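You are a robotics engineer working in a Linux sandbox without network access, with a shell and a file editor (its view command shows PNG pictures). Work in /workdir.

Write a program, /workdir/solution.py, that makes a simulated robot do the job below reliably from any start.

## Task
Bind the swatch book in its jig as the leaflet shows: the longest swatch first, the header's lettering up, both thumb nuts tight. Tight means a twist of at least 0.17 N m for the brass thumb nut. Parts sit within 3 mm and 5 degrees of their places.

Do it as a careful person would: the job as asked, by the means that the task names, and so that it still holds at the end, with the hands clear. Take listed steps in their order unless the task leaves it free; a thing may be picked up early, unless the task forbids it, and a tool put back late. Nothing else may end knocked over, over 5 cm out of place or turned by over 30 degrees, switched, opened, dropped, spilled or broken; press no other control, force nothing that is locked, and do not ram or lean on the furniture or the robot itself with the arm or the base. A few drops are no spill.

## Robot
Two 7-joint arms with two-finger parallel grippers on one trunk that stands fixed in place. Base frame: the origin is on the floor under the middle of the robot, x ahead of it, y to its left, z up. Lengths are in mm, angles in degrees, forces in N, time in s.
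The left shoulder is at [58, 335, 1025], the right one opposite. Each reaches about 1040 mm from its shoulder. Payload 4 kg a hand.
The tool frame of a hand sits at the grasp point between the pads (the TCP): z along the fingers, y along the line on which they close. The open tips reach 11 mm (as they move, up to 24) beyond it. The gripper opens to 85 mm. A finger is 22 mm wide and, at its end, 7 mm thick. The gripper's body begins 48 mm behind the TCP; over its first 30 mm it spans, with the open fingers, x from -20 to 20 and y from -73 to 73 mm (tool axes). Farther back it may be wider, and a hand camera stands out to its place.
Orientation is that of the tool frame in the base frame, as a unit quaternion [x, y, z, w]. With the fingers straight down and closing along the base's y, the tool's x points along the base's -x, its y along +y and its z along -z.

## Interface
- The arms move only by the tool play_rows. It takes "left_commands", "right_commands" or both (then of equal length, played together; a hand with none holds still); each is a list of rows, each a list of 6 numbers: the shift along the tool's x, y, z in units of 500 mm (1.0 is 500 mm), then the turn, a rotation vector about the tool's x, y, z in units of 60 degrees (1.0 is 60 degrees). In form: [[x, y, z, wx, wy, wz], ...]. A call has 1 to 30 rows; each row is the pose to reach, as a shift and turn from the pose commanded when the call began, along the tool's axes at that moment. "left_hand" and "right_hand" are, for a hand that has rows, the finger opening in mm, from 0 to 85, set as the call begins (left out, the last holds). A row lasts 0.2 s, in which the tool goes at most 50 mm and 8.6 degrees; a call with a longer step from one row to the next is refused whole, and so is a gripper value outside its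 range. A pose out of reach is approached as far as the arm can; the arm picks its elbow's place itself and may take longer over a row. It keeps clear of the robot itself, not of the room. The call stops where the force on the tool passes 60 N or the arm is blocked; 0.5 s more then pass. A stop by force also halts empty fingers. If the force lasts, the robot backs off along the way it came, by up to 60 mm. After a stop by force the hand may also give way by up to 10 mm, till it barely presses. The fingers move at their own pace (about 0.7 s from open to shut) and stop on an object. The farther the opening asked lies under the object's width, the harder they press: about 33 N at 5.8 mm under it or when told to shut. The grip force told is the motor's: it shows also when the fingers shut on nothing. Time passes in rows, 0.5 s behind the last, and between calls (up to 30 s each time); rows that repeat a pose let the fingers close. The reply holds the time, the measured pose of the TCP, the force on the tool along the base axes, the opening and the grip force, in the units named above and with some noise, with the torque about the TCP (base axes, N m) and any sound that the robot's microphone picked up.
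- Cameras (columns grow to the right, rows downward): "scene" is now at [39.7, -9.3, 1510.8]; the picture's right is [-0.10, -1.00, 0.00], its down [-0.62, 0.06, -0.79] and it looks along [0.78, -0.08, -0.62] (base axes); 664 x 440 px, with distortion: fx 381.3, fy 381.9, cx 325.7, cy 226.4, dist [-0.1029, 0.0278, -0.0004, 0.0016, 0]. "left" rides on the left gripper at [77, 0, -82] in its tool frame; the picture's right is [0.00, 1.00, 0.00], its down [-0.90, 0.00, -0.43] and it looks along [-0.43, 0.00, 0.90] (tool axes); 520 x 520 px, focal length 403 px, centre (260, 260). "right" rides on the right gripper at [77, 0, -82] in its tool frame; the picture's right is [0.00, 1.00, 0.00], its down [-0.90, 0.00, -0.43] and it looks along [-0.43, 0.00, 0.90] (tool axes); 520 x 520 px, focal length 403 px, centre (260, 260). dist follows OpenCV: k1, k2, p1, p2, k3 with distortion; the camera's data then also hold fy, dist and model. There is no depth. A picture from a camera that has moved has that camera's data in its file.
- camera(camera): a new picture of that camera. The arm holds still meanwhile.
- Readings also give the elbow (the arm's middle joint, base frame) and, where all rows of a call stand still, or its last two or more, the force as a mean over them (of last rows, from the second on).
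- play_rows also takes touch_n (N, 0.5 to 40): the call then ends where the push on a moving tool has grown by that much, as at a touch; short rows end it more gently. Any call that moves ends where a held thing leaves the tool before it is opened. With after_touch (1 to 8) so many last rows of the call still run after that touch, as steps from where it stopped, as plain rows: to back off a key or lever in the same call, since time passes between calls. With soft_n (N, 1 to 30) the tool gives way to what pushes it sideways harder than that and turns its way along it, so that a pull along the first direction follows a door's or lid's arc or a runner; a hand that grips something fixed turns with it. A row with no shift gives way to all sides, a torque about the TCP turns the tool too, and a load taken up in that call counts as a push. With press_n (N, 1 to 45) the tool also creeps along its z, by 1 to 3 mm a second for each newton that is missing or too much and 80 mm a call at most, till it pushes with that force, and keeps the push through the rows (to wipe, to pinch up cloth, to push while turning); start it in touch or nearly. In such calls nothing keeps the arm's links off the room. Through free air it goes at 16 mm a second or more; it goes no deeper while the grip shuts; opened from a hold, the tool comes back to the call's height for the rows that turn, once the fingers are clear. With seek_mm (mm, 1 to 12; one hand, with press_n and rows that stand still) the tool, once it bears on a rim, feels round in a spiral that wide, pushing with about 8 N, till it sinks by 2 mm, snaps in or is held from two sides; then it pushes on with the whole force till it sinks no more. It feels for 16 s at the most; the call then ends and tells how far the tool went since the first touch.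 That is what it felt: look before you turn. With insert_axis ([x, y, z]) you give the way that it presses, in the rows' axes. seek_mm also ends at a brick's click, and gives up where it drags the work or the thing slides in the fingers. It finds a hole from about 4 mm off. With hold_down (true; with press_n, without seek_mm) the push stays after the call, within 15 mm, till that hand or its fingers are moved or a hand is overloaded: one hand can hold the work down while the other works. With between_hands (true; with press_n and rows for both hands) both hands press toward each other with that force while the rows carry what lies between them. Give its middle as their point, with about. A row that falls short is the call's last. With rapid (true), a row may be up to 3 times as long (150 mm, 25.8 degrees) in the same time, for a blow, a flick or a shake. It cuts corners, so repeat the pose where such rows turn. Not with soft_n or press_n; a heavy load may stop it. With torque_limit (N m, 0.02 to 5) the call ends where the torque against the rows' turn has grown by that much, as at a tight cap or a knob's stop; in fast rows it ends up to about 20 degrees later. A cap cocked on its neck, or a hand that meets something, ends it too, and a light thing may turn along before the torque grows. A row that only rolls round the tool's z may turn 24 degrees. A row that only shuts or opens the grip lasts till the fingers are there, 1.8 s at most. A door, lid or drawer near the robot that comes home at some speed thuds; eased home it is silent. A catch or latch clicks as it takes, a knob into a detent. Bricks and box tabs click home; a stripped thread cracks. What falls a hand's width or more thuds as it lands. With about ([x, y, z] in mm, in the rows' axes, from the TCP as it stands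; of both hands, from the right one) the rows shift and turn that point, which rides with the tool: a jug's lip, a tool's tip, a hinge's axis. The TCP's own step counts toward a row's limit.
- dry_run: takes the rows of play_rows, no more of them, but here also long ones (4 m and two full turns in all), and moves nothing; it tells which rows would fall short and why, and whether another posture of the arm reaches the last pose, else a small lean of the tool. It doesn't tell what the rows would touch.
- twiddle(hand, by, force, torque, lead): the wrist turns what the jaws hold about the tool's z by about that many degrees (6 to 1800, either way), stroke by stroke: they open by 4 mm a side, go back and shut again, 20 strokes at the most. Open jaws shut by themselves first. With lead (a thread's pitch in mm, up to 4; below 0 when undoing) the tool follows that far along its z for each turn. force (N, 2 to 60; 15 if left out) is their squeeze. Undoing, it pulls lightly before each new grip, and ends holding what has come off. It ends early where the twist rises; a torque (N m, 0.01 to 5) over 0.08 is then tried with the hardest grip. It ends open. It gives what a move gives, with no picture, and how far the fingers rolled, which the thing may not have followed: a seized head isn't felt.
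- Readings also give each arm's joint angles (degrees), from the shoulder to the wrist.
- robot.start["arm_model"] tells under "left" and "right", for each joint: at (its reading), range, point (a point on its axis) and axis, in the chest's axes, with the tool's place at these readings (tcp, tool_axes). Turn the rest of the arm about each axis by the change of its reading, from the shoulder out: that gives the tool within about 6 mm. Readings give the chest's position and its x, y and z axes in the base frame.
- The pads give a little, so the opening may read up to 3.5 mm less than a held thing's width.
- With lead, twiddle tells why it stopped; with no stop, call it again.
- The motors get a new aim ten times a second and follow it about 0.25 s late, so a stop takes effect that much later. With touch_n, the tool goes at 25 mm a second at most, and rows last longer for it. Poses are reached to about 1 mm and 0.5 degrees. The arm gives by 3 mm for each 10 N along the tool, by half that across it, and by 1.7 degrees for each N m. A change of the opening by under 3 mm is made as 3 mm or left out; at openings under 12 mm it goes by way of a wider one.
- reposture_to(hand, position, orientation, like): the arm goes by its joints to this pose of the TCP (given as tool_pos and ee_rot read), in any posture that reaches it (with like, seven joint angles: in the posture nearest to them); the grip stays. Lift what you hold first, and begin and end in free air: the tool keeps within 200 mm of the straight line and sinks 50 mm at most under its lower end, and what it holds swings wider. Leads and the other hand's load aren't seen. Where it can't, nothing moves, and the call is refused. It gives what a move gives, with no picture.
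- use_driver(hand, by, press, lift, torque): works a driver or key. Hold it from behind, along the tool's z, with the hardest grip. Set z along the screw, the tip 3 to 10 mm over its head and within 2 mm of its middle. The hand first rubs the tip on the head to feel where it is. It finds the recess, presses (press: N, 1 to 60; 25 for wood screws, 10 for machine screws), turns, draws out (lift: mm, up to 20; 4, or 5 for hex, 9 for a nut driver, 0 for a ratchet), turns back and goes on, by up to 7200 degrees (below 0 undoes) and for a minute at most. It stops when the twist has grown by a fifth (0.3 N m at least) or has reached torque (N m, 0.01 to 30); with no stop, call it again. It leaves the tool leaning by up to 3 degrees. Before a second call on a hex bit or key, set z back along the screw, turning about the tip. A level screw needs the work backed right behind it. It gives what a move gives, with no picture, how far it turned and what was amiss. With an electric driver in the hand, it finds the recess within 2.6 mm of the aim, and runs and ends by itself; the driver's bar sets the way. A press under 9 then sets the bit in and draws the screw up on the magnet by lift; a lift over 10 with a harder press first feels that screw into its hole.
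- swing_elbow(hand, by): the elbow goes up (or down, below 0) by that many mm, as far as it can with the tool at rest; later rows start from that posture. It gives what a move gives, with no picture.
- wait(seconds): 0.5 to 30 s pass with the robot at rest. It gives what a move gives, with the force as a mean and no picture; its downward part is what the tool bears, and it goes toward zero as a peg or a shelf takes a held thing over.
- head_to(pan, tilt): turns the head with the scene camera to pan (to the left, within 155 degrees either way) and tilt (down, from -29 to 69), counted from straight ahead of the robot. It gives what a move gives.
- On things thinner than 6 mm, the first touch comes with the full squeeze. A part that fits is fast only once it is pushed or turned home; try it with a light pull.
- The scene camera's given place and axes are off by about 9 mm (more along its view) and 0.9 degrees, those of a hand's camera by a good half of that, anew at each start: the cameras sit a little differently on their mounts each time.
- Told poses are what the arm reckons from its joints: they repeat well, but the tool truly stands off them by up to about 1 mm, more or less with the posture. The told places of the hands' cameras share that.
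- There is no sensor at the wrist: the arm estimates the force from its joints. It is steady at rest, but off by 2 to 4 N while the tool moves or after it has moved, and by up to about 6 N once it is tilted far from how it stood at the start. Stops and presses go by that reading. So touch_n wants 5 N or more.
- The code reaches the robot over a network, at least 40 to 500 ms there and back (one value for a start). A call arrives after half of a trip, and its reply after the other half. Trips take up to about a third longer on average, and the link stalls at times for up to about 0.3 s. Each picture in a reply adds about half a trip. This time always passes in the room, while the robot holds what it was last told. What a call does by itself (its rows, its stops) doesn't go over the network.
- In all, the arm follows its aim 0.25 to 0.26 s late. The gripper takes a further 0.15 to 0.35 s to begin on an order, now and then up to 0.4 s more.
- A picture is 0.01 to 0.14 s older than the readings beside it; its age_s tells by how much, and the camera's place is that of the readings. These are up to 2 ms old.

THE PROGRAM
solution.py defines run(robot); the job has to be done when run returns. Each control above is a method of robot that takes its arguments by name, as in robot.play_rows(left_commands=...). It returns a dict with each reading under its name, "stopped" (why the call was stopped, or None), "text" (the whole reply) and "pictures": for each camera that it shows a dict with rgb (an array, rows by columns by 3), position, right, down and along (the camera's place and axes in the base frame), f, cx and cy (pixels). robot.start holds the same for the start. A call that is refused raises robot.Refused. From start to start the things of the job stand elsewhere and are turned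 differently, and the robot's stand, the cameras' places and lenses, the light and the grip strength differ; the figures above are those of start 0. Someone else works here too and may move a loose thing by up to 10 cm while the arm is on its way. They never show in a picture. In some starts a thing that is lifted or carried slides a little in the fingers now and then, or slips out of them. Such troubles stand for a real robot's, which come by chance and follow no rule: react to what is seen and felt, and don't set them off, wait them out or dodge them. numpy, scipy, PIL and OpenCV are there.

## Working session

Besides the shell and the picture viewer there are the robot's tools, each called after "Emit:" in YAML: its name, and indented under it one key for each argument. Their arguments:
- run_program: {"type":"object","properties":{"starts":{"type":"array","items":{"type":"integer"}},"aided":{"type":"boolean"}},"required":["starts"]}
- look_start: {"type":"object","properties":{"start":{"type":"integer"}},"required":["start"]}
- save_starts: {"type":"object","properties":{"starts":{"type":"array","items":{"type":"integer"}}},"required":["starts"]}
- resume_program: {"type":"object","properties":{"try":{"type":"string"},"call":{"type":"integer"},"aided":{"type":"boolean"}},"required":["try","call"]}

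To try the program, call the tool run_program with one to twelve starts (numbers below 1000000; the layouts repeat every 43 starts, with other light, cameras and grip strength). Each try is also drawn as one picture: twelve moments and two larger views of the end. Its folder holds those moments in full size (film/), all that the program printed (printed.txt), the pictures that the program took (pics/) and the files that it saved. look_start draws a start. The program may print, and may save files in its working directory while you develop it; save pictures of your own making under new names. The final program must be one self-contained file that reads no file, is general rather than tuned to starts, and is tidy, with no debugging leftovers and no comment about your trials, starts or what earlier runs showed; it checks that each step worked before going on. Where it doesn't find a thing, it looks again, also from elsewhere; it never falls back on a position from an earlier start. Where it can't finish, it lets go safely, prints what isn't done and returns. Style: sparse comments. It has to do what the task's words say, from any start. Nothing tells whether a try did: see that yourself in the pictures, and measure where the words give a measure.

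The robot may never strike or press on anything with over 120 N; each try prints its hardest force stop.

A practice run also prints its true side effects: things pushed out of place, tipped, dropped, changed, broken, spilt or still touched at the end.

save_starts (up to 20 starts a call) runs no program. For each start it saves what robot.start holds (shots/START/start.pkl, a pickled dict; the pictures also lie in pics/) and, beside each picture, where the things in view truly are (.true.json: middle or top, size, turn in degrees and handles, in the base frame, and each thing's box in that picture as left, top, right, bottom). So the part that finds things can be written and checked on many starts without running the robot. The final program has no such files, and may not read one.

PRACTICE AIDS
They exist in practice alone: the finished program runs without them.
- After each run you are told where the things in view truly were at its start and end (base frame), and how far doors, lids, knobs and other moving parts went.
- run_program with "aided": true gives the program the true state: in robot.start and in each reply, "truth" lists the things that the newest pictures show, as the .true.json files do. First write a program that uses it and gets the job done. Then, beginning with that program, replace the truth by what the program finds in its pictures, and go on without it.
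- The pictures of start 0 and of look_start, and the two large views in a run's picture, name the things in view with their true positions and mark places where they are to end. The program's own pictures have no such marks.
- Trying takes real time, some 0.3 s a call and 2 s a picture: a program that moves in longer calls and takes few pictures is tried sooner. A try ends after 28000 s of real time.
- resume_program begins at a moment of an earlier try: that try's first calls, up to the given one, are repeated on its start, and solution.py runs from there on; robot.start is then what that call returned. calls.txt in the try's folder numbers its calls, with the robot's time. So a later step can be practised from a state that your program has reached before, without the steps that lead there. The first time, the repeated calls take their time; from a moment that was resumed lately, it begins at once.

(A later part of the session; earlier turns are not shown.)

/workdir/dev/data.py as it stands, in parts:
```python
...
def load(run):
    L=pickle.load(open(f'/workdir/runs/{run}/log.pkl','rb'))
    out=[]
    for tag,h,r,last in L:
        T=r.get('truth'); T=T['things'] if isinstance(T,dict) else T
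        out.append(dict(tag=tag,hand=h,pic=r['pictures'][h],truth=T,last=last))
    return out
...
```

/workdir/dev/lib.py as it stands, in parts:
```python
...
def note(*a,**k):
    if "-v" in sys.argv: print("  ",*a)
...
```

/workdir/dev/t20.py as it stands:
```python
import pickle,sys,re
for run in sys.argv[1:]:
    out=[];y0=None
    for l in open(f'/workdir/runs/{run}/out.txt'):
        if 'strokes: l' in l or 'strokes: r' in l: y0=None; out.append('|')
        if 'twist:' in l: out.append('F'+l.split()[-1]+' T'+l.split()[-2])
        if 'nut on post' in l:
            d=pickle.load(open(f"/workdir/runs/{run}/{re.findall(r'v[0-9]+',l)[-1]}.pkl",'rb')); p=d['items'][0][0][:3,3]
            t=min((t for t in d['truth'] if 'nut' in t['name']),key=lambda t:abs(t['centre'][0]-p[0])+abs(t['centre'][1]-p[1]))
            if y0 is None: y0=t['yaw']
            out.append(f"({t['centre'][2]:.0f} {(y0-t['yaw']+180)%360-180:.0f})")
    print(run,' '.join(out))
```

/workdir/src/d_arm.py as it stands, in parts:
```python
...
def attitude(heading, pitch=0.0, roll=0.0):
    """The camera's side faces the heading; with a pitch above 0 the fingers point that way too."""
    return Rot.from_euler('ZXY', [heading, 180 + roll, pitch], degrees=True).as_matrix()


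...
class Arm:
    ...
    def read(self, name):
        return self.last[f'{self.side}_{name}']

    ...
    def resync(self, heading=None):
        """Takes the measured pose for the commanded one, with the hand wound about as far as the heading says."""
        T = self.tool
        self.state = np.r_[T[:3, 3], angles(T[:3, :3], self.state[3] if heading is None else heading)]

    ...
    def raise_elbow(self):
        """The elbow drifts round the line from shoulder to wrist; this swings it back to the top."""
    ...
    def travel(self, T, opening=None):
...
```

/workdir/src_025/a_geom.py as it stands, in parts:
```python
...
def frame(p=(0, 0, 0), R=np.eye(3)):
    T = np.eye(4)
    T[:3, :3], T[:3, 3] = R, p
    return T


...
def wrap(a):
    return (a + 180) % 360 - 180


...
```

```bash
cd /workdir; ls runs | tail -20; cat dev/build.sh; ls dev; ls runs/039_start53 | head -30; grep -n "swing\|swung\|untangle" runs/039_start53/out.txt | head -40 | cut -c1-220
```

```text
031_start45
032_start18
033_start0
033_start2
033_start45
033_start8
034_start45
035_start45
036_start45
037_start8
038_start19
038_start45
038_start46
038_start50
039_start47
039_start48
039_start49
039_start52
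039_start53
039_start54
#!/bin/bash
cd /workdir
if [ "$1" = final ]; then cat src/*.py | grep -v '#D$' > solution.py; else cat src/*.py dev/hook.py $1 > solution.py; fi
python -m py_compile solution.py && wc -l solution.py
build.sh
data.py
e1.py
e2.py
e3.py
e4.py
e5.py
e6.py
eyes.pkl
fake.py
hook.py
lib.py
mont.py
motion0.py
motion1.py
mounts.pkl
mounts2.pkl
nl.sh
reach.py
rep.sh
show.py
sub.py
sum.sh
surveys.py
t1.py
t10.py
t11.py
t12.py
t13.py
t14.py
t15.py
t16.py
t17.py
t18.py
t19.py
t2.py
t20.py
t21.py
t22.py
t23.py
t3.py
t4.py
t5.py
t6.py
t7.py
t8.py
t9.py
x_flip.py
x_grip.py
x_nut.py
x_nuts.py
x_slide.py
x_stop.py
x_twist.py
calls.txt
film
film.png
out.txt
pics
printed.txt
solution.py
v1.pkl
v10.pkl
v11.pkl
v12.pkl
v13.pkl
v14.pkl
v15.pkl
v16.pkl
v17.pkl
v18.pkl
v19.pkl
v2.pkl
v20.pkl
v21.pkl
v22.pkl
v23.pkl
v24.pkl
v25.pkl
v26.pkl
v27.pkl
v28.pkl
v29.pkl
v3.pkl
1:0 t0 swing: left 64.24 108.40 [138.9, -45.9, 82.4, 88.7, 45.8, 96.3, 126.7]
2:1 t3 swung: [183.9, 367.0, 1425.8] [156.1, -18.3, 139.1, 88.2, 12.2, 77.9, 161.8] [ 0.1  0.1 -0.2  0.   0.   0. ] head pan, tilt: [-1.7, 49.0]
3:18 t34 swing: left 56.07 92.91 [175.5, -54.8, 106.6, 80.0, 76.2, 74.0, -72.5]
4:19 t35 swung: [400.1, 344.1, 1273.0] [175.4, -54.7, 106.7, 80.1, 76.1, 73.9, -72.5] [-0.23 -0.12  0.09  0.03 -0.02  0.12] head pan, tilt: [-1.7, 49.0]
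5:20 t35 swing: left 56.30 93.79 [175.4, -54.7, 106.7, 80.1, 76.1, 73.9, -72.5]
6:21 t36 swung: [400.1, 344.1, 1273.0] [175.4, -54.7, 106.7, 80.1, 76.1, 73.9, -72.5] [-0.  -0.1  0.  -0.   0.  -0. ] head pan, tilt: [-1.7, 49.0]
7:22 t38 swing: left 48.60 83.60 [173.0, -43.7, 101.4, 105.0, 72.2, 71.4, -94.0]
8:23 t39 swung: [314.1, 338.0, 1361.1] [175.1, -37.8, 110.0, 105.0, 66.8, 63.8, -90.6] [-0.4  -0.16  0.56  0.18  0.03 -0.02] head pan, tilt: [-1.7, 49.0]
9:24 t39 swing: left 39.35 56.24 [175.1, -37.8, 110.0, 105.0, 66.8, 63.8, -90.6]
10:25 t40 swung: [314.1, 338.0, 1361.1] [175.1, -37.9, 109.9, 105.0, 66.8, 63.8, -90.6] [ 0.    0.    0.   -0.14 -0.11  0.09] head pan, tilt: [-1.7, 49.0]
11:26 t42 swing: left 47.60 72.92 [125.5, -38.3, 94.1, 102.0, 49.1, 71.5, -58.7]
12:27 t44 swung: [171.2, 387.1, 1427.0] [145.3, -17.6, 138.7, 101.5, 19.1, 55.3, -30.0] [-0.37 -0.21 -0.2   0.08  0.1  -0.11] head pan, tilt: [-1.7, 49.0]
14:46 t72 swing: left 41.87 54.11 [175.3, -58.1, 128.4, 75.5, 62.2, 46.5, -37.8]
15:47 t73 swung: [414.0, 344.0, 1251.8] [175.3, -58.0, 128.5, 75.6, 62.2, 46.4, -37.7] [-0.13 -0.66 -0.08 -0.08  0.12 -0.07] head pan, tilt: [-1.7, 49.0]
16:48 t73 swing: left 41.72 53.92 [175.3, -58.0, 128.5, 75.6, 62.2, 46.4, -37.7]
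17:49 t74 swung: [414.0, 344.0, 1251.8] [175.3, -58.0, 128.5, 75.6, 62.2, 46.4, -37.7] [ 0.   -0.    0.    0.01 -0.13 -0.14] head pan, tilt: [-1.7, 49.0]
18:50 t75 swing: left 37.59 50.99 [173.4, -51.3, 129.3, 91.0, 65.8, 40.5, -47.0]
19:51 t76 swung: [380.0, 343.0, 1298.0] [174.8, -50.1, 132.3, 90.8, 62.6, 38.7, -45.1] [ 0.35  0.65 -0.03  0.17 -0.02  0.07] head pan, tilt: [-1.7, 49.0]
22:52 t76 swing: left 34.83 43.93 [174.8, -50.1, 132.3, 90.8, 62.6, 38.7, -45.1]
23:53 t80 swung: [380.0, 343.0, 1298.0] [174.8, -50.1, 132.3, 90.8, 62.7, 38.7, -45.1] [-0.17  0.04  0.14 -0.13 -0.09 -0.03] head pan, tilt: [-1.7, 49.0]
24:54 t82 swing: left 31.14 33.45 [137.3, -34.5, 122.4, 95.8, 37.3, 57.6, -31.5]
25:55 t84 swung: [232.9, 395.1, 1403.1] [154.0, -26.4, 151.7, 95.2, 16.8, 51.1, -13.8] [ 0.66 -0.02  0.34  0.05  0.05  0.11] head pan, tilt: [-1.7, 49.0]
29:67 t107 swing: right 44.91 65.85 [1.8, 61.7, -51.5, 77.8, 62.6, 23.8, -17.3]
30:68 t112 swung: [365.9, -218.8, 1291.9] [21.0, 50.8, -10.0, 78.8, -37.1, 16.7, 60.2] [-0.31 -0.18  0.1  -0.01  0.12  0.04] head pan, tilt: [-1.7, 49.0]
31:69 t114 swing: right 27.28 20.45 [-4.6, 64.8, -28.3, 60.9, -24.3, 53.8, 97.0]
32:70 t116 swung: [430.0, -316.3, 1224.9] [3.0, 61.7, -9.4, 61.6, -43.7, 59.2, 106.8] [ 0.22  0.12 -0.36  0.06  0.04  0.04] head pan, tilt: [-1.7, 49.0]
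43:96 t146 swing: right 27.08 27.37 [36.7, 46.0, 40.0, 92.5, -47.4, 31.0, 25.1]
44:97 t148 swung: [318.9, -217.1, 1336.0] [24.8, 42.0, 19.4, 91.9, -18.5, 24.1, 2.5] [ 0.44  0.04 -0.03 -0.01 -0.02 -0.01] head pan, tilt: [-1.7, 49.0]
57:132 t194 swing: right 32.30 26.24 [0.1, 63.2, -34.5, 56.2, 1.9, 56.7, 74.1]
58:133 t196 swung: [419.1, -284.0, 1239.0] [8.1, 59.6, -12.4, 56.6, -21.6, 58.7, 86.5] [-0.15  0.03  0.1   0.   -0.18 -0.01] head pan, tilt: [-1.7, 49.0]
80:189 t266 swing: left 29.51 32.16 [144.4, -35.6, 126.5, 101.0, 27.2, 42.8, 15.8]
81:190 t267 swung: [249.9, 372.8, 1398.1] [162.1, -27.8, 156.3, 100.4, -1.0, 39.9, 40.6] [-0.17  0.04 -0.4   0.06 -0.02 -0.14] head pan, tilt: [-1.7, 49.0]
82:191 t271 swing: left 41.61 53.97 [169.3, -59.8, 129.7, 75.4, 17.3, 48.2, 63.0]
83:192 t272 swung: [405.1, 351.2, 1265.1] [173.7, -55.8, 141.1, 75.3, 3.0, 47.3, 72.9] [ 0.63  0.41 -0.38 -0.08  0.17  0.09] head pan, tilt: [-1.7, 49.0]
85:198 t279 swing: left 32.91 34.77 [172.7, -57.3, 139.0, 76.4, 6.8, 45.2, 70.6]
86:199 t280 swung: [410.9, 358.0, 1255.1] [172.7, -57.4, 139.0, 76.4, 6.8, 45.2, 70.6] [-0.07 -0.12  0.16 -0.11 -0.01 -0.02] head pan, tilt: [-1.7, 49.0]
87:200 t282 swing: left 36.88 36.43 [165.3, -63.0, 137.0, 62.5, 8.6, 58.6, 78.7]
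88:201 t283 swung: [418.0, 366.0, 1244.1] [171.5, -59.0, 153.2, 62.1, -8.1, 59.1, 88.5] [ 0.15 -0.39 -0.36  0.01 -0.4   0.  ] head pan, tilt: [-1.7, 49.0]
97:217 t298 swing: left 41.67 30.96 [175.5, -68.2, 133.7, 41.4, 12.5, 70.4, 72.9]
98:218 t299 swung: [449.0, 344.9, 1185.1] [175.5, -68.2, 133.7, 41.4, 12.5, 70.4, 72.9] [-0.36  0.25  0.33 -0.08  0.04 -0.02] head pan, tilt: [-1.7, 49.0]
```

```bash
cd /workdir; ls shots; python - <<'E'
import pickle,glob,numpy as np
for s in sorted(glob.glob('shots/*/start.pkl'),key=lambda s:int(s.split('/')[1])):
    d=pickle.load(open(s,'rb'))
    print(s.split('/')[1], d['left_tool_pos'], d['left_joint angles'], '|', d['right_tool_pos'], d['right_joint angles'])
import pprint
pprint.pprint(d['arm_model'],width=200)
E
cat dev/hook.py; cat dev/x_flip.py; cat dev/x_twist.py | head -40
```

```text
0
1
10
11
12
13
14
15
16
17
18
19
2
3
4
5
6
7
8
9
0 [509.3, 275.7, 1017.6] [-24.6, 29.0, -50.0, 84.3, 22.3, 77.1, 153.4] | [423.1, -634.8, 1042.3] [-28.2, 23.4, 18.5, 78.3, -7.4, 79.5, -133.3]
1 [431.1, 159.2, 1060.6] [-4.8, 18.2, -40.3, 86.6, 11.7, 79.7, 144.0] | [473.9, -266.4, 1067.9] [-36.5, 34.3, -79.4, 83.3, 33.6, 89.6, 139.0]
2 [498.5, 215.4, 1022.3] [-8.2, 24.8, -34.4, 84.0, 14.1, 75.5, 152.7] | [521.3, -263.0, 1000.1] [-24.0, 33.4, -54.2, 83.7, 27.3, 76.8, 148.1]
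3 [483.1, 249.2, 1017.4] [-10.0, 20.9, -29.2, 89.0, 10.5, 72.8, 159.3] | [447.7, -105.1, 1061.2] [12.3, 21.3, -26.3, 79.6, 9.4, 81.2, 141.5]
4 [496.7, 220.9, 1050.5] [-3.1, 21.8, -25.3, 80.8, 9.3, 79.4, 157.6] | [492.2, -230.8, 1044.5] [-26.1, 32.5, -66.2, 82.3, 29.6, 84.1, 140.3]
5 [435.4, 146.7, 1080.1] [0.3, 18.1, -35.8, 82.1, 10.5, 83.2, 144.0] | [400.7, -225.5, 1095.2] [-38.7, 18.1, -74.3, 89.5, 17.5, 85.6, 143.8]
6 [490.5, 233.6, 1053.3] [-2.5, 20.0, -21.6, 82.2, 7.3, 79.2, 160.8] | [433.8, -153.6, 1057.2] [-5.8, 19.2, -43.1, 86.7, 13.4, 79.0, 141.9]
7 [437.7, 140.3, 1093.2] [8.9, 16.9, -24.6, 79.4, 7.0, 85.2, 146.9] | [498.6, -216.5, 1046.7] [-22.1, 32.3, -62.8, 80.2, 28.5, 84.3, 140.4]
8 [404.3, 219.5, 1087.4] [-36.0, 18.6, -72.3, 90.0, 17.8, 84.4, 142.9] | [450.8, -599.1, 1044.3] [-16.9, 24.2, 27.9, 78.1, -11.3, 80.5, -135.2]
9 [436.4, 143.4, 1084.1] [-8.7, 22.1, -52.2, 80.8, 17.4, 85.5, 137.3] | [476.3, -261.8, 1030.9] [-35.9, 37.2, -79.2, 88.1, 36.6, 85.0, 135.6]
10 [491.9, 230.9, 1032.1] [-12.9, 23.8, -38.4, 84.4, 14.9, 76.9, 153.5] | [529.5, -119.6, 1022.6] [3.2, 34.4, -38.7, 70.6, 20.9, 81.9, 140.5]
11 [440.8, 129.9, 1063.8] [4.9, 19.7, -32.5, 82.4, 10.6, 81.0, 142.5] | [514.5, -176.1, 1007.2] [-8.2, 31.9, -45.2, 80.2, 22.6, 77.2, 142.4]
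12 [443.5, 121.3, 1049.3] [3.7, 21.8, -36.2, 83.3, 12.9, 79.1, 139.6] | [486.4, -395.3, 1001.3] [26.1, 23.8, 50.7, 93.0, -19.1, 72.4, -151.9]
13 [431.3, 158.3, 1094.1] [-4.5, 17.3, -40.5, 81.4, 11.1, 85.3, 144.5] | [472.5, -268.6, 1042.5] [-37.6, 36.1, -80.1, 87.4, 35.6, 86.2, 137.1]
14 [414.1, 200.2, 1086.1] [1.2, 10.2, -22.7, 88.6, 3.9, 81.9, 155.8] | [518.4, -161.4, 995.1] [-4.4, 32.6, -41.4, 80.0, 21.4, 75.3, 142.3]
15 [479.8, 255.9, 994.5] [-12.5, 21.9, -31.4, 92.7, 11.9, 68.8, 158.6] | [486.5, -243.1, 994.1] [-25.6, 30.9, -58.3, 90.5, 27.1, 73.8, 143.2]
16 [524.6, 140.9, 1028.4] [-0.7, 32.9, -40.9, 72.7, 21.1, 81.9, 141.5] | [443.5, -314.9, 1054.0] [-49.8, 36.7, -90.1, 91.5, 36.8, 88.8, 138.7]
17 [472.4, 269.1, 1031.7] [-31.1, 26.2, -59.5, 89.1, 23.0, 77.8, 149.3] | [500.2, -212.2, 990.5] [-15.7, 30.5, -48.7, 87.2, 23.5, 72.9, 144.1]
18 [494.1, 226.4, 1036.6] [-20.7, 28.7, -54.6, 83.0, 23.3, 80.3, 145.6] | [510.3, -185.8, 1044.7] [-10.5, 30.1, -48.0, 76.5, 22.0, 82.8, 143.9]
19 [485.6, 244.5, 1011.0] [-7.9, 21.4, -27.1, 89.3, 10.1, 71.7, 159.2] | [495.7, -222.8, 1033.3] [-19.9, 29.0, -54.1, 83.0, 23.5, 79.9, 145.1]
{'left': {'at': [-7.93, 21.37, -27.15, 89.31, 10.09, 71.73, 159.23],
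          'axis': [[0.0, 0.0, -1.0], [-0.1379, 0.9904, 0.0], [0.3609, 0.0503, 0.9313], [0.2981, 0.9399, -0.1663], [0.888, -0.337, -0.313], [0.3549, 0.9349, 0.0002], [0.0006, 0.0, -1.0]],
          'point': [[60.0, 330.0, -128.4], [59.3, 335.3, 0.0], [134.3, 352.2, 195.9], [208.3, 356.8, 392.9], [391.5, 280.6, 328.7], [485.5, 244.7, 295.6], [485.5, 244.5, 128.1]],
          'range': [[-175.0, 175.0], [-126.0, 126.0], [-175.0, 175.0], [2.0, 145.0], [-175.0, 175.0], [-117.0, 117.0], [-175.0, 175.0]],
          'slides': [False, False, False, False, False, False, False],
          'tcp': [485.6, 244.5, -13.9],
          'tool_axes': [[-1.0, 0.0003, -0.0006], [0.0003, 1.0, 0.0], [0.0006, 0.0, -1.0]]},
 'right': {'at': [-19.86, 28.96, -54.05, 82.98, 23.46, 79.86, 145.13],
           'axis': [[0.0, 0.0, 1.0], [0.3396, 0.9406, 0.0], [-0.4554, 0.1644, -0.875], [-0.4669, 0.7927, 0.392], [-0.808, -0.5625, 0.1752], [-0.5713, 0.8207, 0.0], [-0.0008, -0.0005, 1.0]],
           'point': [[60.0, -330.0, -128.4], [58.2, -335.1, 0.0], [151.8, -375.6, 184.1], [244.6, -405.2, 370.7], [410.1, -282.9, 336.6], [495.6, -223.2, 318.1], [495.6, -222.9, 150.6]],
           'range': [[-175.0, 175.0], [-126.0, 126.0], [-175.0, 175.0], [2.0, 145.0], [-175.0, 175.0], [-117.0, 117.0], [-175.0, 175.0]],
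           'slides': [False, False, False, False, False, False, False],
           'tcp': [495.7, -222.9, 8.6],
           'tool_axes': [[-1.0, 0.0005, -0.0008], [0.0005, 1.0, 0.0005], [0.0008, 0.0005, -1.0]]}}


# ---- development only
import pickle, time, traceback
np.set_printoptions(precision=2, suppress=True, linewidth=250)
_N = dict(k=0, robot=None, f=None, views=[])
def vec(M): return np.r_[M[:3,3],Rot.from_matrix(M[:3,:3]).as_rotvec(degrees=True)]
class Spy:
    def __init__(s, r): s.r = r; s.start = r.start; s.Refused = r.Refused; s.n = 0; s.t = 0; s.truth = None; s.log = []
    def __getattr__(s, name):
        def call(**k):
            s.n += 1
            rep = getattr(s.r, name)(**k); s.t = rep.get('time', s.t)
            if name == 'camera': s.truth = rep.get('truth')
            for l in rep['text'].split('\n'):
                if l.startswith('sound') or 'microphone' in l: note('SOUND', l)
            return rep
        return call
def note(tag, *a, v=None, draw=None):
    R = _N['robot']
    if R is None: return
    txt = ' '.join(f'{x:.2f}' if isinstance(x, float) else str(x).replace('\n', '').replace('array', '') for x in a)
    if v is not None:
        _N['k'] += 1; txt += f" [v{_N['k']}]"
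        items = [(T, e(v.eye(T))) for T, e in draw if T is not None]
        pickle.dump(dict(tag=tag, rgb=v.rgb.astype(np.uint8), cam=v.cam, free=v.free, f=v.f, c=v.c, items=items, truth=R.truth, tool=v.arm.tool, ground=v.arm.ground, width=v.arm.read('width')), open(f"v{_N['k']}.pkl", 'wb'))
    _N['f'].write(f'{R.n} t{R.t:.0f} {tag}: {txt}\n'); _N['f'].flush()
_run = run
def run(robot):
    _N['robot'] = Spy(robot); _N['f'] = open('out.txt', 'w')
    try: _run(_N['robot'])
    except Exception:
        _N['f'].write(traceback.format_exc()); _N['f'].flush(); print(traceback.format_exc()[-400:])
def _run(robot):
    st=dict(robot.start); st['pictures']={s:robot.camera(camera=s)['pictures'][s] for s in ('left','right')}; robot.start=st
    arm=Arm(robot,'right'); arm.resync(40); arm.held=54; arm.floor=852
    note('state',arm.state,arm.bend(arm.tool))
    arm.untangle()
    robot.camera(camera='right'); note('after',arm.read('width'),[t for t in robot.truth if 'cream' in t['name']])
def _run(robot):
    st=dict(robot.start); st['pictures']={s:robot.camera(camera=s)['pictures'][s] for s in ('left','right')}; robot.start=st
    side=min(('left','right'),key=lambda s:st[s+'_tool_pos'][2])
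    arm=Arm(robot,side); mid=arm.state.copy(); c=apply(arm.tool,[0,0,17]); c[2]=802
    def at(h): return arm.state_of(pinch(c,mid[3]+h,15,25,7,5))
    def yaw():
        robot.camera(camera=side); return min([(gap(t['centre'],c),t['yaw'],t['centre']) for t in robot.truth if 'brass' in t['name']])[1:]
    def fades(S):
        o=[]
        for s in S:
            arm.play([s],free=False); m=arm.read('moment')[2]; arm.rest(2.5); o.append(m-arm.read('moment')[2])
        return f'{np.mean(o):.3f}+-{np.std(o)/len(S)**.5:.3f}'
    arm.set_fingers(38); arm.play(arm.line(arm.state,at(55),6)); arm.set_fingers(13)
    arm.play([at(h) for h in np.arange(50,0,-5)],free=False); arm.play([at(h) for h in np.arange(0,-30,-1)],free=False); note('seated',yaw())
    arm.set_fingers(38)
    def regrip(h):
        arm.set_fingers(38); arm.play([at(x) for x in np.linspace(arm.state[3]-mid[3],h,10)],rapid=True); arm.set_fingers(13)
    for step in (0.5,1,2,4,1,0.5,2):
        o=[yaw()[0]]; n=int(round(60/step)); dev=0
        for k in range(int(round(240/n))):
            regrip(30); arm.play([at(30-step*j) for j in range(1,n+1)],free=False); o.append(yaw()[0])
        note('speed',step*5,o[0]-o[-1],o,arm.read('finger_force'),yaw()[1])
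    arm.set_fingers(38); arm.play(arm.line(arm.state,arm.state+[0,0,40,0,0,0],6))
```

```bash
cd /workdir; for r in runs/03[389]*; do echo $r $(grep -c "swing" $r/out.txt) $(grep "swing" $r/out.txt | python -c "
import sys,re
L=[(l.split()[3],eval(re.search(r'\[.*?\]',l).group())) for l in sys.stdin]
for s in ('left','right'):
    J=[j for a,j in L if a==s]
    if J: print(s,'j1',min(j[0] for j in J),max(j[0] for j in J),'j2',min(j[1] for j in J),max(j[1] for j in J),end=' ')
"); done; grep -rn "reposture" runs/*/calls.txt | head; grep -ln reposture dev/*.py
```

```text
runs/033_start0 9 left j1 -24.6 42.9 j2 29.0 64.6 right j1 -11.4 60.6 j2 49.2 79.4
runs/033_start2 10 left j1 -2.0 15.1 j2 36.5 54.0 right j1 -24.0 77.5 j2 33.4 72.6
runs/033_start45 7 left j1 -3.7 56.2 j2 35.1 71.5 right j1 -26.5 79.8 j2 49.3 72.3
runs/033_start8 21 left j1 -34.4 83.2 j2 37.8 76.8 right j1 -28.3 90.9 j2 33.1 84.2
runs/038_start19 12 left j1 -23.1 55.9 j2 70.0 72.5 right j1 -46.8 93.1 j2 29.0 75.1
runs/038_start45 6 right j1 -26.9 80.0 j2 49.4 76.2
runs/038_start46 12 left j1 -31.3 54.7 j2 27.3 72.2 right j1 -16.0 71.3 j2 43.2 80.0
runs/038_start50 11 left j1 -11.2 82.9 j2 32.8 59.7 right j1 -39.1 94.0 j2 30.0 71.6
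runs/039_start47 8 left j1 -4.8 77.6 j2 42.8 66.2 right j1 -14.3 60.0 j2 63.2 70.4
runs/039_start48 11 left j1 1.5 50.7 j2 48.6 67.5 right j1 -16.6 63.0 j2 28.1 75.3
runs/039_start49 9 left j1 -15.3 54.4 j2 33.3 71.6 right j1 -0.2 63.5 j2 62.1 67.7
runs/039_start52 9 left j1 -13.2 83.2 j2 47.3 71.5 right j1 -34.8 72.2 j2 32.7 74.4
runs/039_start53 40 left j1 125.5 175.5 j2 -78.6 -34.5 right j1 -4.6 36.7 j2 34.7 64.8
runs/039_start54 9 right j1 -24.2 81.6 j2 31.8 73.5
runs/022_start3/calls.txt:93:93 146.7 s reposture_to
```

```bash
cd /workdir; head -20 runs/039_start53/calls.txt; cat runs/039_start53/printed.txt | cut -c1-400| head; ls runs/039_start53/pics | head -5; cat runs/039_start53/pics/000_left.json | head -c 800; echo; grep -n -i "repost\|refus" -r runs/02[0-4]*/out.txt | cut -c1-400 | head -20; grep -n "repost" src_016/*.py src_025/*.py runs/022_start3/solution.py
```

```text
1 2.7 s swing_elbow
2 5.6 s play_rows
3 8.6 s play_rows
4 11.3 s play_rows
5 14.9 s play_rows
6 18.4 s play_rows
7 18.5 s camera
8 24.3 s play_rows
9 26.1 s play_rows
10 27.1 s wait
11 27.2 s camera
12 29.0 s play_rows
13 30.0 s wait
14 30.1 s camera
15 30.4 s camera
16 31.8 s play_rows
17 31.9 s camera
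18 34.2 s play_rows
19 35.1 s swing_elbow
20 35.1 s camera
Not done: tighten the outer nut, tighten the inner nut (a pose was out of reach).
000_left.json
000_left.png
000_right.json
000_right.png
000_scene.json
{"position": [397.1, 264.7, 1133.6], "right": [-0.0013, 1.0, -0.0008], "down": [0.9024, 0.0015, 0.4309], "along": [0.4309, -0.0002, -0.9024], "f": 403.3, "cx": 260.0, "cy": 260.0, "age_s": 0.051}
runs/022_start3/out.txt:3:4 t140 canon: refused it found no way there; nothing moved
runs/022_start3/out.txt:4:5 t140 flip: refused it found no way there; nothing moved
runs/022_start3/out.txt:6:7 t141 canon: refused it found no way there; nothing moved
runs/022_start3/out.txt:7:8 t141 flip: refused it found no way there; nothing moved
runs/023_start3/out.txt:4:5 t142 back canon: refused it found no way there; nothing moved
runs/023_start3/out.txt:5:6 t142 back flip: refused it found no way there; nothing moved
runs/022_start3/solution.py:724:            self.last = self.robot.reposture_to(hand=self.side, position=self.read('tool_pos'), orientation=self.read('ee_rot'),
runs/022_start3/solution.py:1583:            arm.last=robot.reposture_to(hand='right',position=list(T[:3,3]),orientation=list(Rot.from_matrix(T[:3,:3]).as_quat()),**k); arm.resync()
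```

Emit:
save_starts:
  starts: [43,44,45,46,47,48,49,50,51,52,53,54,55,56,57,58,59,60,61,62]

```text
shots/43: start.pkl, pics/000_scene.true.json, pics/000_right.true.json, pics/000_left.true.json
shots/44: start.pkl, pics/000_scene.true.json, pics/000_right.true.json, pics/000_left.true.json
shots/45: start.pkl, pics/000_scene.true.json, pics/000_right.true.json, pics/000_left.true.json
shots/46: start.pkl, pics/000_scene.true.json, pics/000_right.true.json, pics/000_left.true.json
shots/47: start.pkl, pics/000_scene.true.json, pics/000_right.true.json, pics/000_left.true.json
shots/48: start.pkl, pics/000_scene.true.json, pics/000_right.true.json, pics/000_left.true.json
shots/49: start.pkl, pics/000_scene.true.json, pics/000_right.true.json, pics/000_left.true.json
shots/50: start.pkl, pics/000_scene.true.json, pics/000_right.true.json, pics/000_left.true.json
shots/51: start.pkl, pics/000_scene.true.json, pics/000_right.true.json, pics/000_left.true.json
shots/52: start.pkl, pics/000_scene.true.json, pics/000_right.true.json, pics/000_left.true.json
shots/53: start.pkl, pics/000_scene.true.json, pics/000_right.true.json, pics/000_left.true.json
shots/54: start.pkl, pics/000_scene.true.json, pics/000_right.true.json, pics/000_left.true.json
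shots/55: start.pkl, pics/000_scene.true.json, pics/000_right.true.json, pics/000_left.true.json
shots/56: start.pkl, pics/000_scene.true.json, pics/000_right.true.json, pics/000_left.true.json
shots/57: start.pkl, pics/000_scene.true.json, pics/000_right.true.json, pics/000_left.true.json
shots/58: start.pkl, pics/000_scene.true.json, pics/000_right.true.json, pics/000_left.true.json
shots/59: start.pkl, pics/000_scene.true.json, pics/000_right.true.json, pics/000_left.true.json
shots/60: start.pkl, pics/000_scene.true.json, pics/000_right.true.json, pics/000_left.true.json
shots/61: start.pkl, pics/000_scene.true.json, pics/000_right.true.json, pics/000_left.true.json
shots/62: start.pkl, pics/000_scene.true.json, pics/000_right.true.json, pics/000_left.true.json
```

```bash
cd /workdir; python - <<'E'
import pickle,glob,numpy as np
for s in range(43,63):
    d=pickle.load(open(f'shots/{s}/start.pkl','rb'))
    print(s, d['left_tool_pos'], d['left_joint angles'], '|', d['right_tool_pos'], d['right_joint angles'])
print(d.keys())
E
cat dev/fake.py | head -60
```

```text
43 [503.0, 207.2, 1034.3] [-22.0, 36.3, -67.8, 80.5, 33.4, 85.0, 135.5] | [420.5, -634.9, 992.2] [-29.7, 24.9, 16.1, 85.3, -7.1, 70.9, -133.4]
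44 [424.2, 176.7, 1072.6] [-5.3, 14.9, -36.6, 87.4, 8.9, 80.5, 148.2] | [490.1, -235.2, 1020.8] [-25.8, 31.6, -62.5, 86.2, 28.4, 79.2, 141.5]
45 [487.4, 240.3, 1051.1] [-3.4, 19.4, -21.6, 83.4, 7.2, 78.5, 161.5] | [432.9, -155.9, 1053.5] [-6.2, 19.5, -43.5, 87.2, 13.6, 78.7, 141.7]
46 [477.4, 260.3, 1095.5] [-31.3, 27.3, -66.7, 78.2, 25.0, 90.1, 147.2] | [518.1, -163.3, 1014.4] [-4.2, 31.5, -41.0, 77.7, 20.5, 78.2, 143.2]
47 [436.1, 145.4, 1080.3] [8.5, 16.4, -23.9, 82.3, 6.7, 82.6, 147.6] | [430.7, -160.2, 1090.7] [-7.7, 18.2, -45.1, 82.1, 12.8, 85.1, 143.0]
48 [491.3, 231.9, 1012.0] [-10.7, 23.7, -34.4, 87.4, 13.8, 73.1, 154.6] | [499.8, -213.9, 1052.9] [-16.6, 28.1, -51.1, 79.0, 21.7, 83.0, 146.2]
49 [494.0, 225.9, 1002.8] [-15.0, 26.9, -43.2, 87.6, 18.9, 73.0, 149.3] | [431.1, -159.4, 1069.3] [-6.8, 18.5, -43.6, 85.4, 12.8, 81.3, 142.8]
50 [510.9, 185.7, 988.5] [-11.2, 32.8, -47.9, 83.8, 24.7, 74.3, 141.2] | [465.5, -280.2, 1088.5] [-39.1, 30.0, -76.8, 81.9, 29.2, 90.4, 144.5]
51 [473.7, 266.3, 1068.4] [138.8, -44.9, 81.6, 86.4, 44.9, 98.5, 127.8] | [449.0, -600.1, 1043.9] [-16.1, 24.2, 29.4, 78.5, -11.8, 80.3, -134.7]
52 [482.1, 251.7, 998.0] [-11.7, 22.0, -31.1, 91.8, 11.9, 69.5, 158.2] | [475.8, -262.8, 1040.6] [-34.8, 32.7, -73.1, 86.9, 31.4, 83.5, 140.8]
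53 [474.8, 265.1, 1052.1] [138.9, -45.9, 82.4, 88.7, 45.8, 96.3, 126.7] | [437.4, -616.8, 1047.3] [-23.2, 23.4, 21.9, 77.8, -8.7, 80.3, -135.0]
54 [498.6, 215.7, 1055.7] [-7.4, 23.4, -33.5, 79.3, 12.8, 81.1, 154.2] | [490.6, -236.2, 990.7] [-24.2, 31.8, -58.1, 90.1, 28.0, 73.6, 141.9]
55 [452.2, 84.2, 1086.0] [18.1, 22.4, -21.8, 72.9, 8.2, 86.2, 141.1] | [471.8, -269.5, 1010.4] [-38.2, 39.8, -81.9, 91.8, 39.5, 83.2, 133.1]
56 [503.8, 206.3, 1028.3] [-22.2, 36.9, -68.3, 81.2, 34.1, 84.4, 134.9] | [428.9, -166.1, 1089.2] [-8.8, 17.4, -45.0, 83.2, 12.3, 84.4, 144.0]
57 [476.0, 261.8, 1044.8] [-30.5, 27.0, -61.3, 86.3, 23.8, 80.7, 148.1] | [447.5, -106.0, 1043.9] [8.7, 22.6, -31.6, 82.1, 11.8, 78.5, 139.2]
58 [404.6, 218.5, 1093.1] [-36.0, 19.0, -73.4, 89.0, 18.5, 85.6, 142.3] | [511.7, -182.7, 1027.9] [-9.7, 30.7, -46.7, 78.5, 22.1, 80.1, 143.3]
59 [451.3, 86.9, 1038.1] [14.3, 23.9, -26.7, 80.4, 10.7, 78.3, 138.8] | [488.7, -357.3, 1014.8] [39.5, 27.4, 66.0, 92.0, -25.6, 77.3, -150.2]
60 [480.5, 253.4, 1046.9] [-7.3, 18.6, -24.3, 85.7, 7.7, 77.3, 162.4] | [515.7, -172.1, 1012.2] [-5.9, 31.0, -41.8, 79.2, 20.6, 77.4, 143.7]
61 [483.5, 248.0, 1066.1] [-4.2, 18.3, -21.1, 82.2, 6.5, 80.8, 163.0] | [492.4, -230.8, 1052.4] [-26.1, 32.5, -66.9, 81.1, 29.7, 85.5, 140.3]
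62 [503.8, 203.9, 1040.8] [-13.3, 28.4, -47.5, 79.5, 20.8, 81.0, 146.2] | [421.5, -185.3, 1081.0] [-13.4, 15.6, -46.1, 86.9, 11.2, 82.2, 146.7]
dict_keys(['stopped', 'text', 'time', 'left_tool_pos', 'left_ee_rot', 'left_contact_force', 'left_moment', 'left_width', 'left_finger_force', 'left_joint angles', 'left_elbow', 'right_tool_pos', 'right_ee_rot', 'right_contact_force', 'right_moment', 'right_width', 'right_finger_force', 'right_joint angles', 'right_elbow', 'chest position', 'chest axes', 'head pan, tilt', 'pictures', 'arm_model'])
from lib import *
class FakeRobot:
    Refused=ValueError
    start=pickle.load(open('/workdir/shots/1/start.pkl','rb'))
def fake(xb,yb):
    job=Job(FakeRobot()); job.board=level([xb,yb,752],90); job.book=level([xb+30,yb+77.5,760],90)
    for p,dy in zip(SWATCHES,(275,-185,185,-275)): job.loose[p]=level([xb+p.length/2-45.5,yb+dy,766],0)
    job.loose[HEADER]=level([xb-80,yb+50,769],90)
    job.risers=[b for p,T in job.loose.items() for b in p.risers(T)]
    for a in job.arms: a.floor=852
    return job
def bend(arm,T):
    w=apply(T,-WRIST*UP)-arm.shoulder; d=min(np.linalg.norm(w),733)
    e=np.arccos((314**2+d*d-420**2)/(2*314*d))-np.arcsin(w[2]/d)
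    u=-np.sin(e)*unit(w*[1,1,0])-np.cos(e)*UP
    return np.degrees(np.arcsin(T[:3,2]@u))
```

```bash
cd /workdir; cat > dev/x_sh.py <<'E'
def _run(robot):
    arm=Arm(robot,'left')
    note('start',arm.state,arm.read('joint angles'))
    def mirrored():
        j=np.array(arm.read('joint angles')); j[:3]=wrap(j[0]+180),-j[1],wrap(j[2]+180); return [float(x) for x in j]
    def attempt(T,like,tag):
        try:
            arm.last=robot.reposture_to(hand='left',position=[float(x) for x in T[:3,3]],orientation=[float(x) for x in Rot.from_matrix(T[:3,:3]).as_quat()],like=like); arm.resync()
            note(tag,'ok',arm.read('joint angles'),arm.state,arm.last['text'].split('\n')[-1]); return True
        except robot.Refused as e:
            note(tag,'refused',e); return False
    old=arm.read('joint angles'); T0=arm.tool
    if attempt(T0,mirrored(),'here'): attempt(T0,old,'back')
    arm.raise_elbow()
    old=arm.read('joint angles')
    if attempt(T0,mirrored(),'here swung'): attempt(T0,old,'back')
    arm.travel(arm.park); note('park',arm.read('joint angles'))
    old=arm.read('joint angles'); T0=arm.tool
    if attempt(T0,mirrored(),'park'): attempt(T0,old,'back')
    for x,z in ((450,1080),(400,1100),(380,1130)):
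        arm.travel(frame([x,400,z],attitude(10))); old=arm.read('joint angles'); T0=arm.tool; note('at',x,z,old)
        if attempt(T0,mirrored(),'near'): attempt(T0,old,'back')
E
dev/build.sh dev/x_sh.py; grep -n "def wrap" -A3 src/a_geom.py
```

```text
1665 solution.py
54:def wrap(a):
55-    return (a + 180) % 360 - 180
56-
57-
```

Emit:
run_program:
  starts: [53,51]
  aided: true

```text
start 53: the program ran to its end; ended at 120 s after 20 calls; force stops 0; side effects: none; picture: runs/041_start53/film.png
truly, at the start (base frame, mm): blue linen swatch middle [700.0, 245.0, 763.0], turned -180.0 degrees; cream linen swatch middle [700.0, -215.0, 763.0], turned -180.0 degrees; red linen swatch middle [700.0, 155.0, 763.0], turned -180.0 degrees; yellow linen swatch middle [700.0, -305.0, 763.0], turned -180.0 degrees; walnut header middle [620.0, 20.0, 764.0], turned -90.0 degrees; brass thumb nut middle [670.0, -119.0, 759.0], turned 81.0 degrees; brass thumb nut middle [558.0, -29.0, 759.0], turned 2.0 degrees
truly, at the end (base frame, mm): blue linen swatch middle [700.0, 245.0, 763.0], turned -180.0 degrees; cream linen swatch middle [700.0, -215.0, 763.0], turned -180.0 degrees; red linen swatch middle [700.0, 155.0, 763.0], turned -180.0 degrees; yellow linen swatch middle [700.0, -305.0, 763.0], turned -180.0 degrees; walnut header middle [620.0, 20.0, 764.0], turned -90.0 degrees; brass thumb nut middle [670.0, -119.0, 759.0], turned 81.0 degrees; brass thumb nut middle [558.0, -29.0, 759.0], turned 2.0 degrees

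start 51: the program ran to its end; ended at 121 s after 19 calls; force stops 0; side effects: none; picture: runs/041_start51/film.png
truly, at the start (base frame, mm): blue linen swatch middle [750.0, 295.0, 763.0], turned -180.0 degrees; cream linen swatch middle [750.0, -165.0, 763.0], turned -180.0 degrees; red linen swatch middle [750.0, 205.0, 763.0], turned -180.0 degrees; yellow linen swatch middle [750.0, -255.0, 763.0], turned -180.0 degrees; walnut header middle [670.0, 70.0, 764.0], turned -90.0 degrees; brass thumb nut middle [782.0, -314.0, 759.0], turned 3.0 degrees; brass thumb nut middle [659.0, -38.0, 759.0], turned 38.0 degrees
truly, at the end (base frame, mm): blue linen swatch middle [750.0, 295.0, 763.0], turned -180.0 degrees; cream linen swatch middle [750.0, -165.0, 763.0], turned -180.0 degrees; red linen swatch middle [750.0, 205.0, 763.0], turned -180.0 degrees; yellow linen swatch middle [750.0, -255.0, 763.0], turned -180.0 degrees; walnut header middle [670.0, 70.0, 764.0], turned -90.0 degrees; brass thumb nut middle [782.0, -314.0, 759.0], turned 3.0 degrees; brass thumb nut middle [659.0, -38.0, 759.0], turned 38.0 degrees
```

```bash
cd /workdir; cut -c1-260 runs/041_start53/out.txt; echo; cut -c1-260 runs/041_start51/out.txt; cat runs/041_start53/calls.txt
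```

```text
0 t0 start: [ 474.8   265.1  1052.1  -179.89   -0.11    0.  ] [138.9, -45.9, 82.4, 88.7, 45.8, 96.3, 126.7]
1 t9 here: ok [-36.6, 45.2, -93.4, 85.4, 45.4, 95.8, 127.2] [ 474.7   265.1  1051.7  -179.66    0.11   -0.11] head pan, tilt: [-1.7, 49.0]
2 t18 back: ok [138.8, -45.8, 82.4, 88.9, 45.9, 96.1, 126.5] [ 474.5   264.7  1051.8  -179.89   -0.23    0.  ] head pan, tilt: [-1.7, 49.0]
2 t18 swing: left 64.13 108.38 [138.8, -45.8, 82.4, 88.9, 45.9, 96.1, 126.5]
3 t21 swung: [186.1, 373.9, 1423.9] [153.5, -19.0, 135.0, 88.5, 13.7, 78.0, 160.1] [-0.   -0.   -0.3  -0.11 -0.    0.  ] head pan, tilt: [-1.7, 49.0]
4 t29 here swung: ok [-22.2, 20.9, -44.6, 86.0, 15.1, 79.0, 156.7] [ 475.1   264.9  1052.   -180.     -0.23   -0.23] head pan, tilt: [-1.7, 49.0]
5 t38 back: ok [147.8, -21.2, 125.4, 88.6, 17.6, 78.9, 155.9] [ 475.    264.7  1052.3  -179.77   -0.34    0.  ] head pan, tilt: [-1.7, 49.0]
8 t46 park: [127.8, -31.9, 147.3, 71.2, 17.0, 81.4, -8.9]
9 t55 park: ok [-47.9, 32.5, -29.9, 69.5, 15.9, 81.9, -10.1] [ 500.    600.2  1029.     29.91    0.06    0.22] head pan, tilt: [-1.7, 49.0]
10 t63 back: ok [124.5, -33.0, 140.8, 71.6, 20.7, 82.0, -11.6] [ 499.9  600.5 1029.2   29.8    0.2    0.3] head pan, tilt: [-1.7, 49.0]
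11 t65 at: 450 1080 [132.2, -19.1, 130.9, 84.0, 14.4, 83.5, -11.6]
12 t74 near: ok [-41.0, 20.4, -44.9, 81.3, 14.4, 84.3, -13.7] [ 473.6   403.8  1080.7    10.1    -0.1     0.12] head pan, tilt: [-1.7, 49.0]
13 t82 back: ok [128.6, -20.6, 124.6, 84.2, 16.9, 84.0, -14.3] [ 473.4   403.5  1080.8    10.21    0.11   -0.01] head pan, tilt: [-1.7, 49.0]
14 t83 at: 400 1100 [127.1, -20.4, 123.9, 81.0, 16.8, 87.3, -12.4]
15 t92 near: ok [-46.2, 21.7, -52.0, 78.3, 17.1, 87.9, -14.6] [ 472.4   414.7  1099.4    10.33    0.24    0.09] head pan, tilt: [-1.7, 49.0]
16 t100 back: ok [124.2, -21.9, 118.2, 81.3, 19.4, 87.6, -15.2] [ 471.9   415.1  1099.4    10.33    0.35    0.08] head pan, tilt: [-1.7, 49.0]
17 t101 swing: left 26.33 15.95 [124.4, -22.5, 117.2, 75.2, 19.5, 93.8, -13.7]
18 t103 swung: [159.1, 396.8, 1428.0] [137.9, -16.9, 142.2, 74.7, 9.9, 91.8, -4.0] [ 0.27 -0.3   0.2  -0.17 -0.07  0.12] head pan, tilt: [-1.7, 49.0]
18 t103 at: 380 1130 [137.9, -16.9, 142.2, 74.7, 9.9, 91.8, -4.0]
19 t112 near: ok [-35.9, 18.2, -34.5, 72.6, 10.1, 92.4, -6.6] [ 472.9   420.1  1129.5     9.76   -0.24   -0.09] head pan, tilt: [-1.7, 49.0]
20 t120 back: ok [132.4, -18.3, 133.6, 74.9, 12.6, 92.1, -7.0] [ 472.7   421.   1129.7     9.98   -0.05   -0.57] head pan, tilt: [-1.7, 49.0]

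0 t0 start: [ 473.7   266.3  1068.4  -179.89   -0.      0.  ] [138.8, -44.9, 81.6, 86.4, 44.9, 98.5, 127.8]
1 t9 here: ok [-37.0, 44.3, -94.6, 83.6, 44.8, 97.7, 128.1] [ 473.2   266.2  1068.1  -179.89   -0.23    0.11] head pan, tilt: [7.9, 51.0]
2 t18 back: ok [139.0, -45.0, 81.6, 86.5, 45.1, 98.5, 127.3] [ 473.6   265.8  1067.9  -179.66   -0.     -0.11] head pan, tilt: [7.9, 51.0]
2 t18 swing: left 64.31 104.33 [139.0, -45.0, 81.6, 86.5, 45.1, 98.5, 127.3]
3 t20 swung: [182.8, 376.0, 1424.8] [152.4, -18.6, 133.4, 86.1, 13.7, 81.0, 160.1] [-0.3   0.2  -0.4   0.   -0.11 -0.  ] head pan, tilt: [7.9, 51.0]
4 t29 here swung: ok [-22.3, 20.2, -44.6, 83.7, 14.5, 81.9, 157.2] [ 473.9   266.4  1068.9  -179.77   -0.12   -0.34] head pan, tilt: [7.9, 51.0]
5 t38 back: ok [146.9, -20.8, 124.3, 86.2, 17.1, 82.0, 156.8] [ 473.7   266.7  1068.6  -180.     -0.      0.23] head pan, tilt: [7.9, 51.0]
8 t48 park: [127.9, -31.8, 147.7, 71.1, 16.7, 81.6, -8.5]
9 t56 park: ok [-47.1, 32.1, -28.4, 69.5, 15.2, 81.7, -9.6] [ 500.2   600.7  1030.6    29.8     0.23    0.41] head pan, tilt: [7.9, 51.0]
10 t65 back: ok [124.7, -33.0, 141.4, 71.3, 20.2, 82.3, -11.2] [ 499.8   600.8  1030.8    29.91    0.06    0.22] head pan, tilt: [7.9, 51.0]
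11 t67 at: 450 1080 [132.5, -18.7, 131.6, 84.4, 14.0, 83.1, -10.9]
12 t76 near: ok [-41.0, 19.7, -44.1, 82.1, 13.7, 83.5, -12.6] [ 472.3   403.2  1080.2     9.76    0.23   -0.02] head pan, tilt: [7.9, 51.0]
13 t84 back: ok [132.4, -18.3, 132.2, 84.7, 13.3, 82.6, -10.4] [ 472.5   403.6  1079.8     9.98    0.44   -0.27] head pan, tilt: [7.9, 51.0]
14 t86 at: 400 1100 [131.9, -18.7, 131.6, 80.5, 14.1, 87.1, -9.5]
15 t94 near: ok [-41.4, 20.1, -44.5, 77.9, 14.3, 87.9, -11.9] [ 472.6   413.8  1100.4    10.1    -0.2     0.36] head pan, tilt: [7.9, 51.0]
16 t103 back: ok [128.3, -20.3, 125.3, 80.5, 16.5, 87.7, -12.0] [ 472.4   414.2  1099.8     9.98   -0.23    0.02] head pan, tilt: [7.9, 51.0]
17 t104 at: 380 1130 [127.8, -20.2, 124.2, 75.1, 16.7, 93.2, -11.0]
18 t113 near: ok [-44.5, 21.1, -50.2, 72.5, 16.5, 93.6, -12.6] [ 471.8   419.4  1130.4     9.87   -0.08    0.35] head pan, tilt: [7.9, 51.0]
19 t121 back: ok [125.3, -21.7, 118.7, 75.3, 19.2, 93.7, -13.8] [ 471.4   419.5  1130.3    10.33    0.02    0.23] head pan, tilt: [7.9, 51.0]
1 9.0 s reposture_to
2 18.1 s reposture_to
3 20.6 s swing_elbow
4 29.3 s reposture_to
5 37.5 s reposture_to
6 40.5 s play_rows
7 43.5 s play_rows
8 46.2 s play_rows
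9 54.8 s reposture_to
10 63.2 s reposture_to
11 65.3 s play_rows
12 73.9 s reposture_to
13 82.1 s reposture_to
14 83.3 s play_rows
15 91.8 s reposture_to
16 100.1 s reposture_to
17 101.4 s play_rows
18 103.0 s swing_elbow
19 111.6 s reposture_to
20 119.9 s reposture_to
```

```bash
cd /workdir; cat dev/rep.sh; for r in 033 038 039; do dev/rep.sh $r; done 2>&1 | cut -c1-250
```

```text
#!/bin/bash
cd /workdir
for d in runs/$1_start*; do r=${d#runs/}; python dev/t20.py $r; grep "TROUBLE\|SOUND\|Error\|untangle\|stand up" $d/out.txt | sed 's/np.float64//g; s/  */ /g' | cut -c1-110; done
033_start0 | (806 0) F32.90 T0.29 F32.70 T0.21 (800 20) | (806 0) F32.60 T0.26 F33.00 T0.20 F31.90 T0.22 F33.30 T0.18 (800 32)
033_start2 | (806 0) F39.20 T0.25 F37.80 T0.26 (800 20) | (806 0) F39.00 T0.36 F38.90 T0.18 (800 28)
033_start45 | (806 0) F22.50 T0.16 F22.80 T0.12 F22.80 T0.12 F22.90 T0.07 F22.50 T0.13 (800 17) | (806 0) F22.70 T0.14 F22.80 T0.14 F22.90 T0.14 F22.30 T0.19 (800 21)
033_start8 | (806 0) F34.60 T0.25 F35.60 T0.21 F37.60 T0.18 F34.70 T0.15 (800 24) | (806 0) F34.30 T0.19 F33.60 T0.20 F32.30 T0.19 F32.90 T0.14 (800 27)
102 t161 TROUBLE: it slipped out of the fingers
292 t430 TROUBLE: it slipped out of the fingers
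324 t478 stand up: left [728.29 175.45 774.6 -70. 60. 0. ] [532.34 11.56 768.3 -34. -25. -0. ] 38
347 t528 stand up: right [510.4 29.62 764.87 -34.38 60. 0. ] [528.3 27.86 766.7 37.37 -25. 0. ] 38
038_start19 | (806 0) F30.80 T0.21 F33.90 T0.19 (800 24) | (806 0) F30.80 T0.14 F29.60 T0.13 (800 28) (800 28)
439 t863 stand up: right [ 606.9 -398.34 767.03 89.46 60. 0. ] [429.86 -22.19 767.38 39.76 -25. 0. ] 38
038_start45 | (806 0) F23.00 T0.22 F22.30 T0.20 (800 21) (800 21) | (806 0) F23.00 T0.19 F23.50 T0.19 (800 28) (800 28)
038_start46 | (806 0) F31.30 T0.29 F31.80 T0.18 (800 29) (800 29) | (806 0) F31.60 T0.22 F32.20 T0.20 (800 35) (800 35)
038_start50 | (806 0) F35.40 T0.36 F36.30 T0.35 (800 45) (800 45) | (806 0) F37.70 T0.41 F37.00 T0.36 (800 46) (800 46)
217 t306 stand up: left [ 530.98 -187.55 769.44 -1.5 40. -0. ] [475.75 -14.47 769.88 -39.65 -8.39 -0. ] 38
250 t373 TROUBLE: it slipped out of the fingers
039_start47 | (806 0) F43.40 T0.45 F36.50 T0.34 (800 48) (800 48) | (806 0) F43.20 T0.39 F36.60 T0.33 (800 49) (800 49)
178 t269 TROUBLE: its lettering is not up
039_start48 | (806 0) F33.90 T0.24 F33.70 T0.16 (800 27) (800 27) | (806 0) F33.60 T0.29 F33.60 T0.24 (800 32)
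191 t261 TROUBLE: it slipped out of the fingers
039_start49 | (806 0) F36.70 T0.27 F36.90 T0.25 (800 35) (800 35) | (806 0) F36.30 T0.29 F36.60 T0.24 (800 38) (800 38)
039_start52 | (806 0) F37.60 T0.35 F37.50 T0.28 (800 42) | (806 0) F38.00 T0.43 F37.40 T0.38 (800 45) (800 45)
50 t86 TROUBLE: it slipped out of the fingers
039_start53 | (806 0) | (806 0) | (806 0) | (806 0) | (806 0) | (806 0) | (806 0) | (806 0) | (806 0)
287 t396 TROUBLE: a pose was out of reach
305 t415 TROUBLE: a pose was out of reach
323 t434 TROUBLE: a pose was out of reach
341 t453 TROUBLE: a pose was out of reach
359 t472 TROUBLE: a pose was out of reach
377 t492 TROUBLE: a pose was out of reach
395 t512 TROUBLE: a pose was out of reach
413 t531 TROUBLE: a pose was out of reach
431 t550 TROUBLE: a pose was out of reach
039_start54 | (806 0) F39.20 T0.37 F38.70 T0.42 (800 40) (800 40) | (806 0) F38.80 T0.44 F38.50 T0.40 (800 44) (800 44)
```

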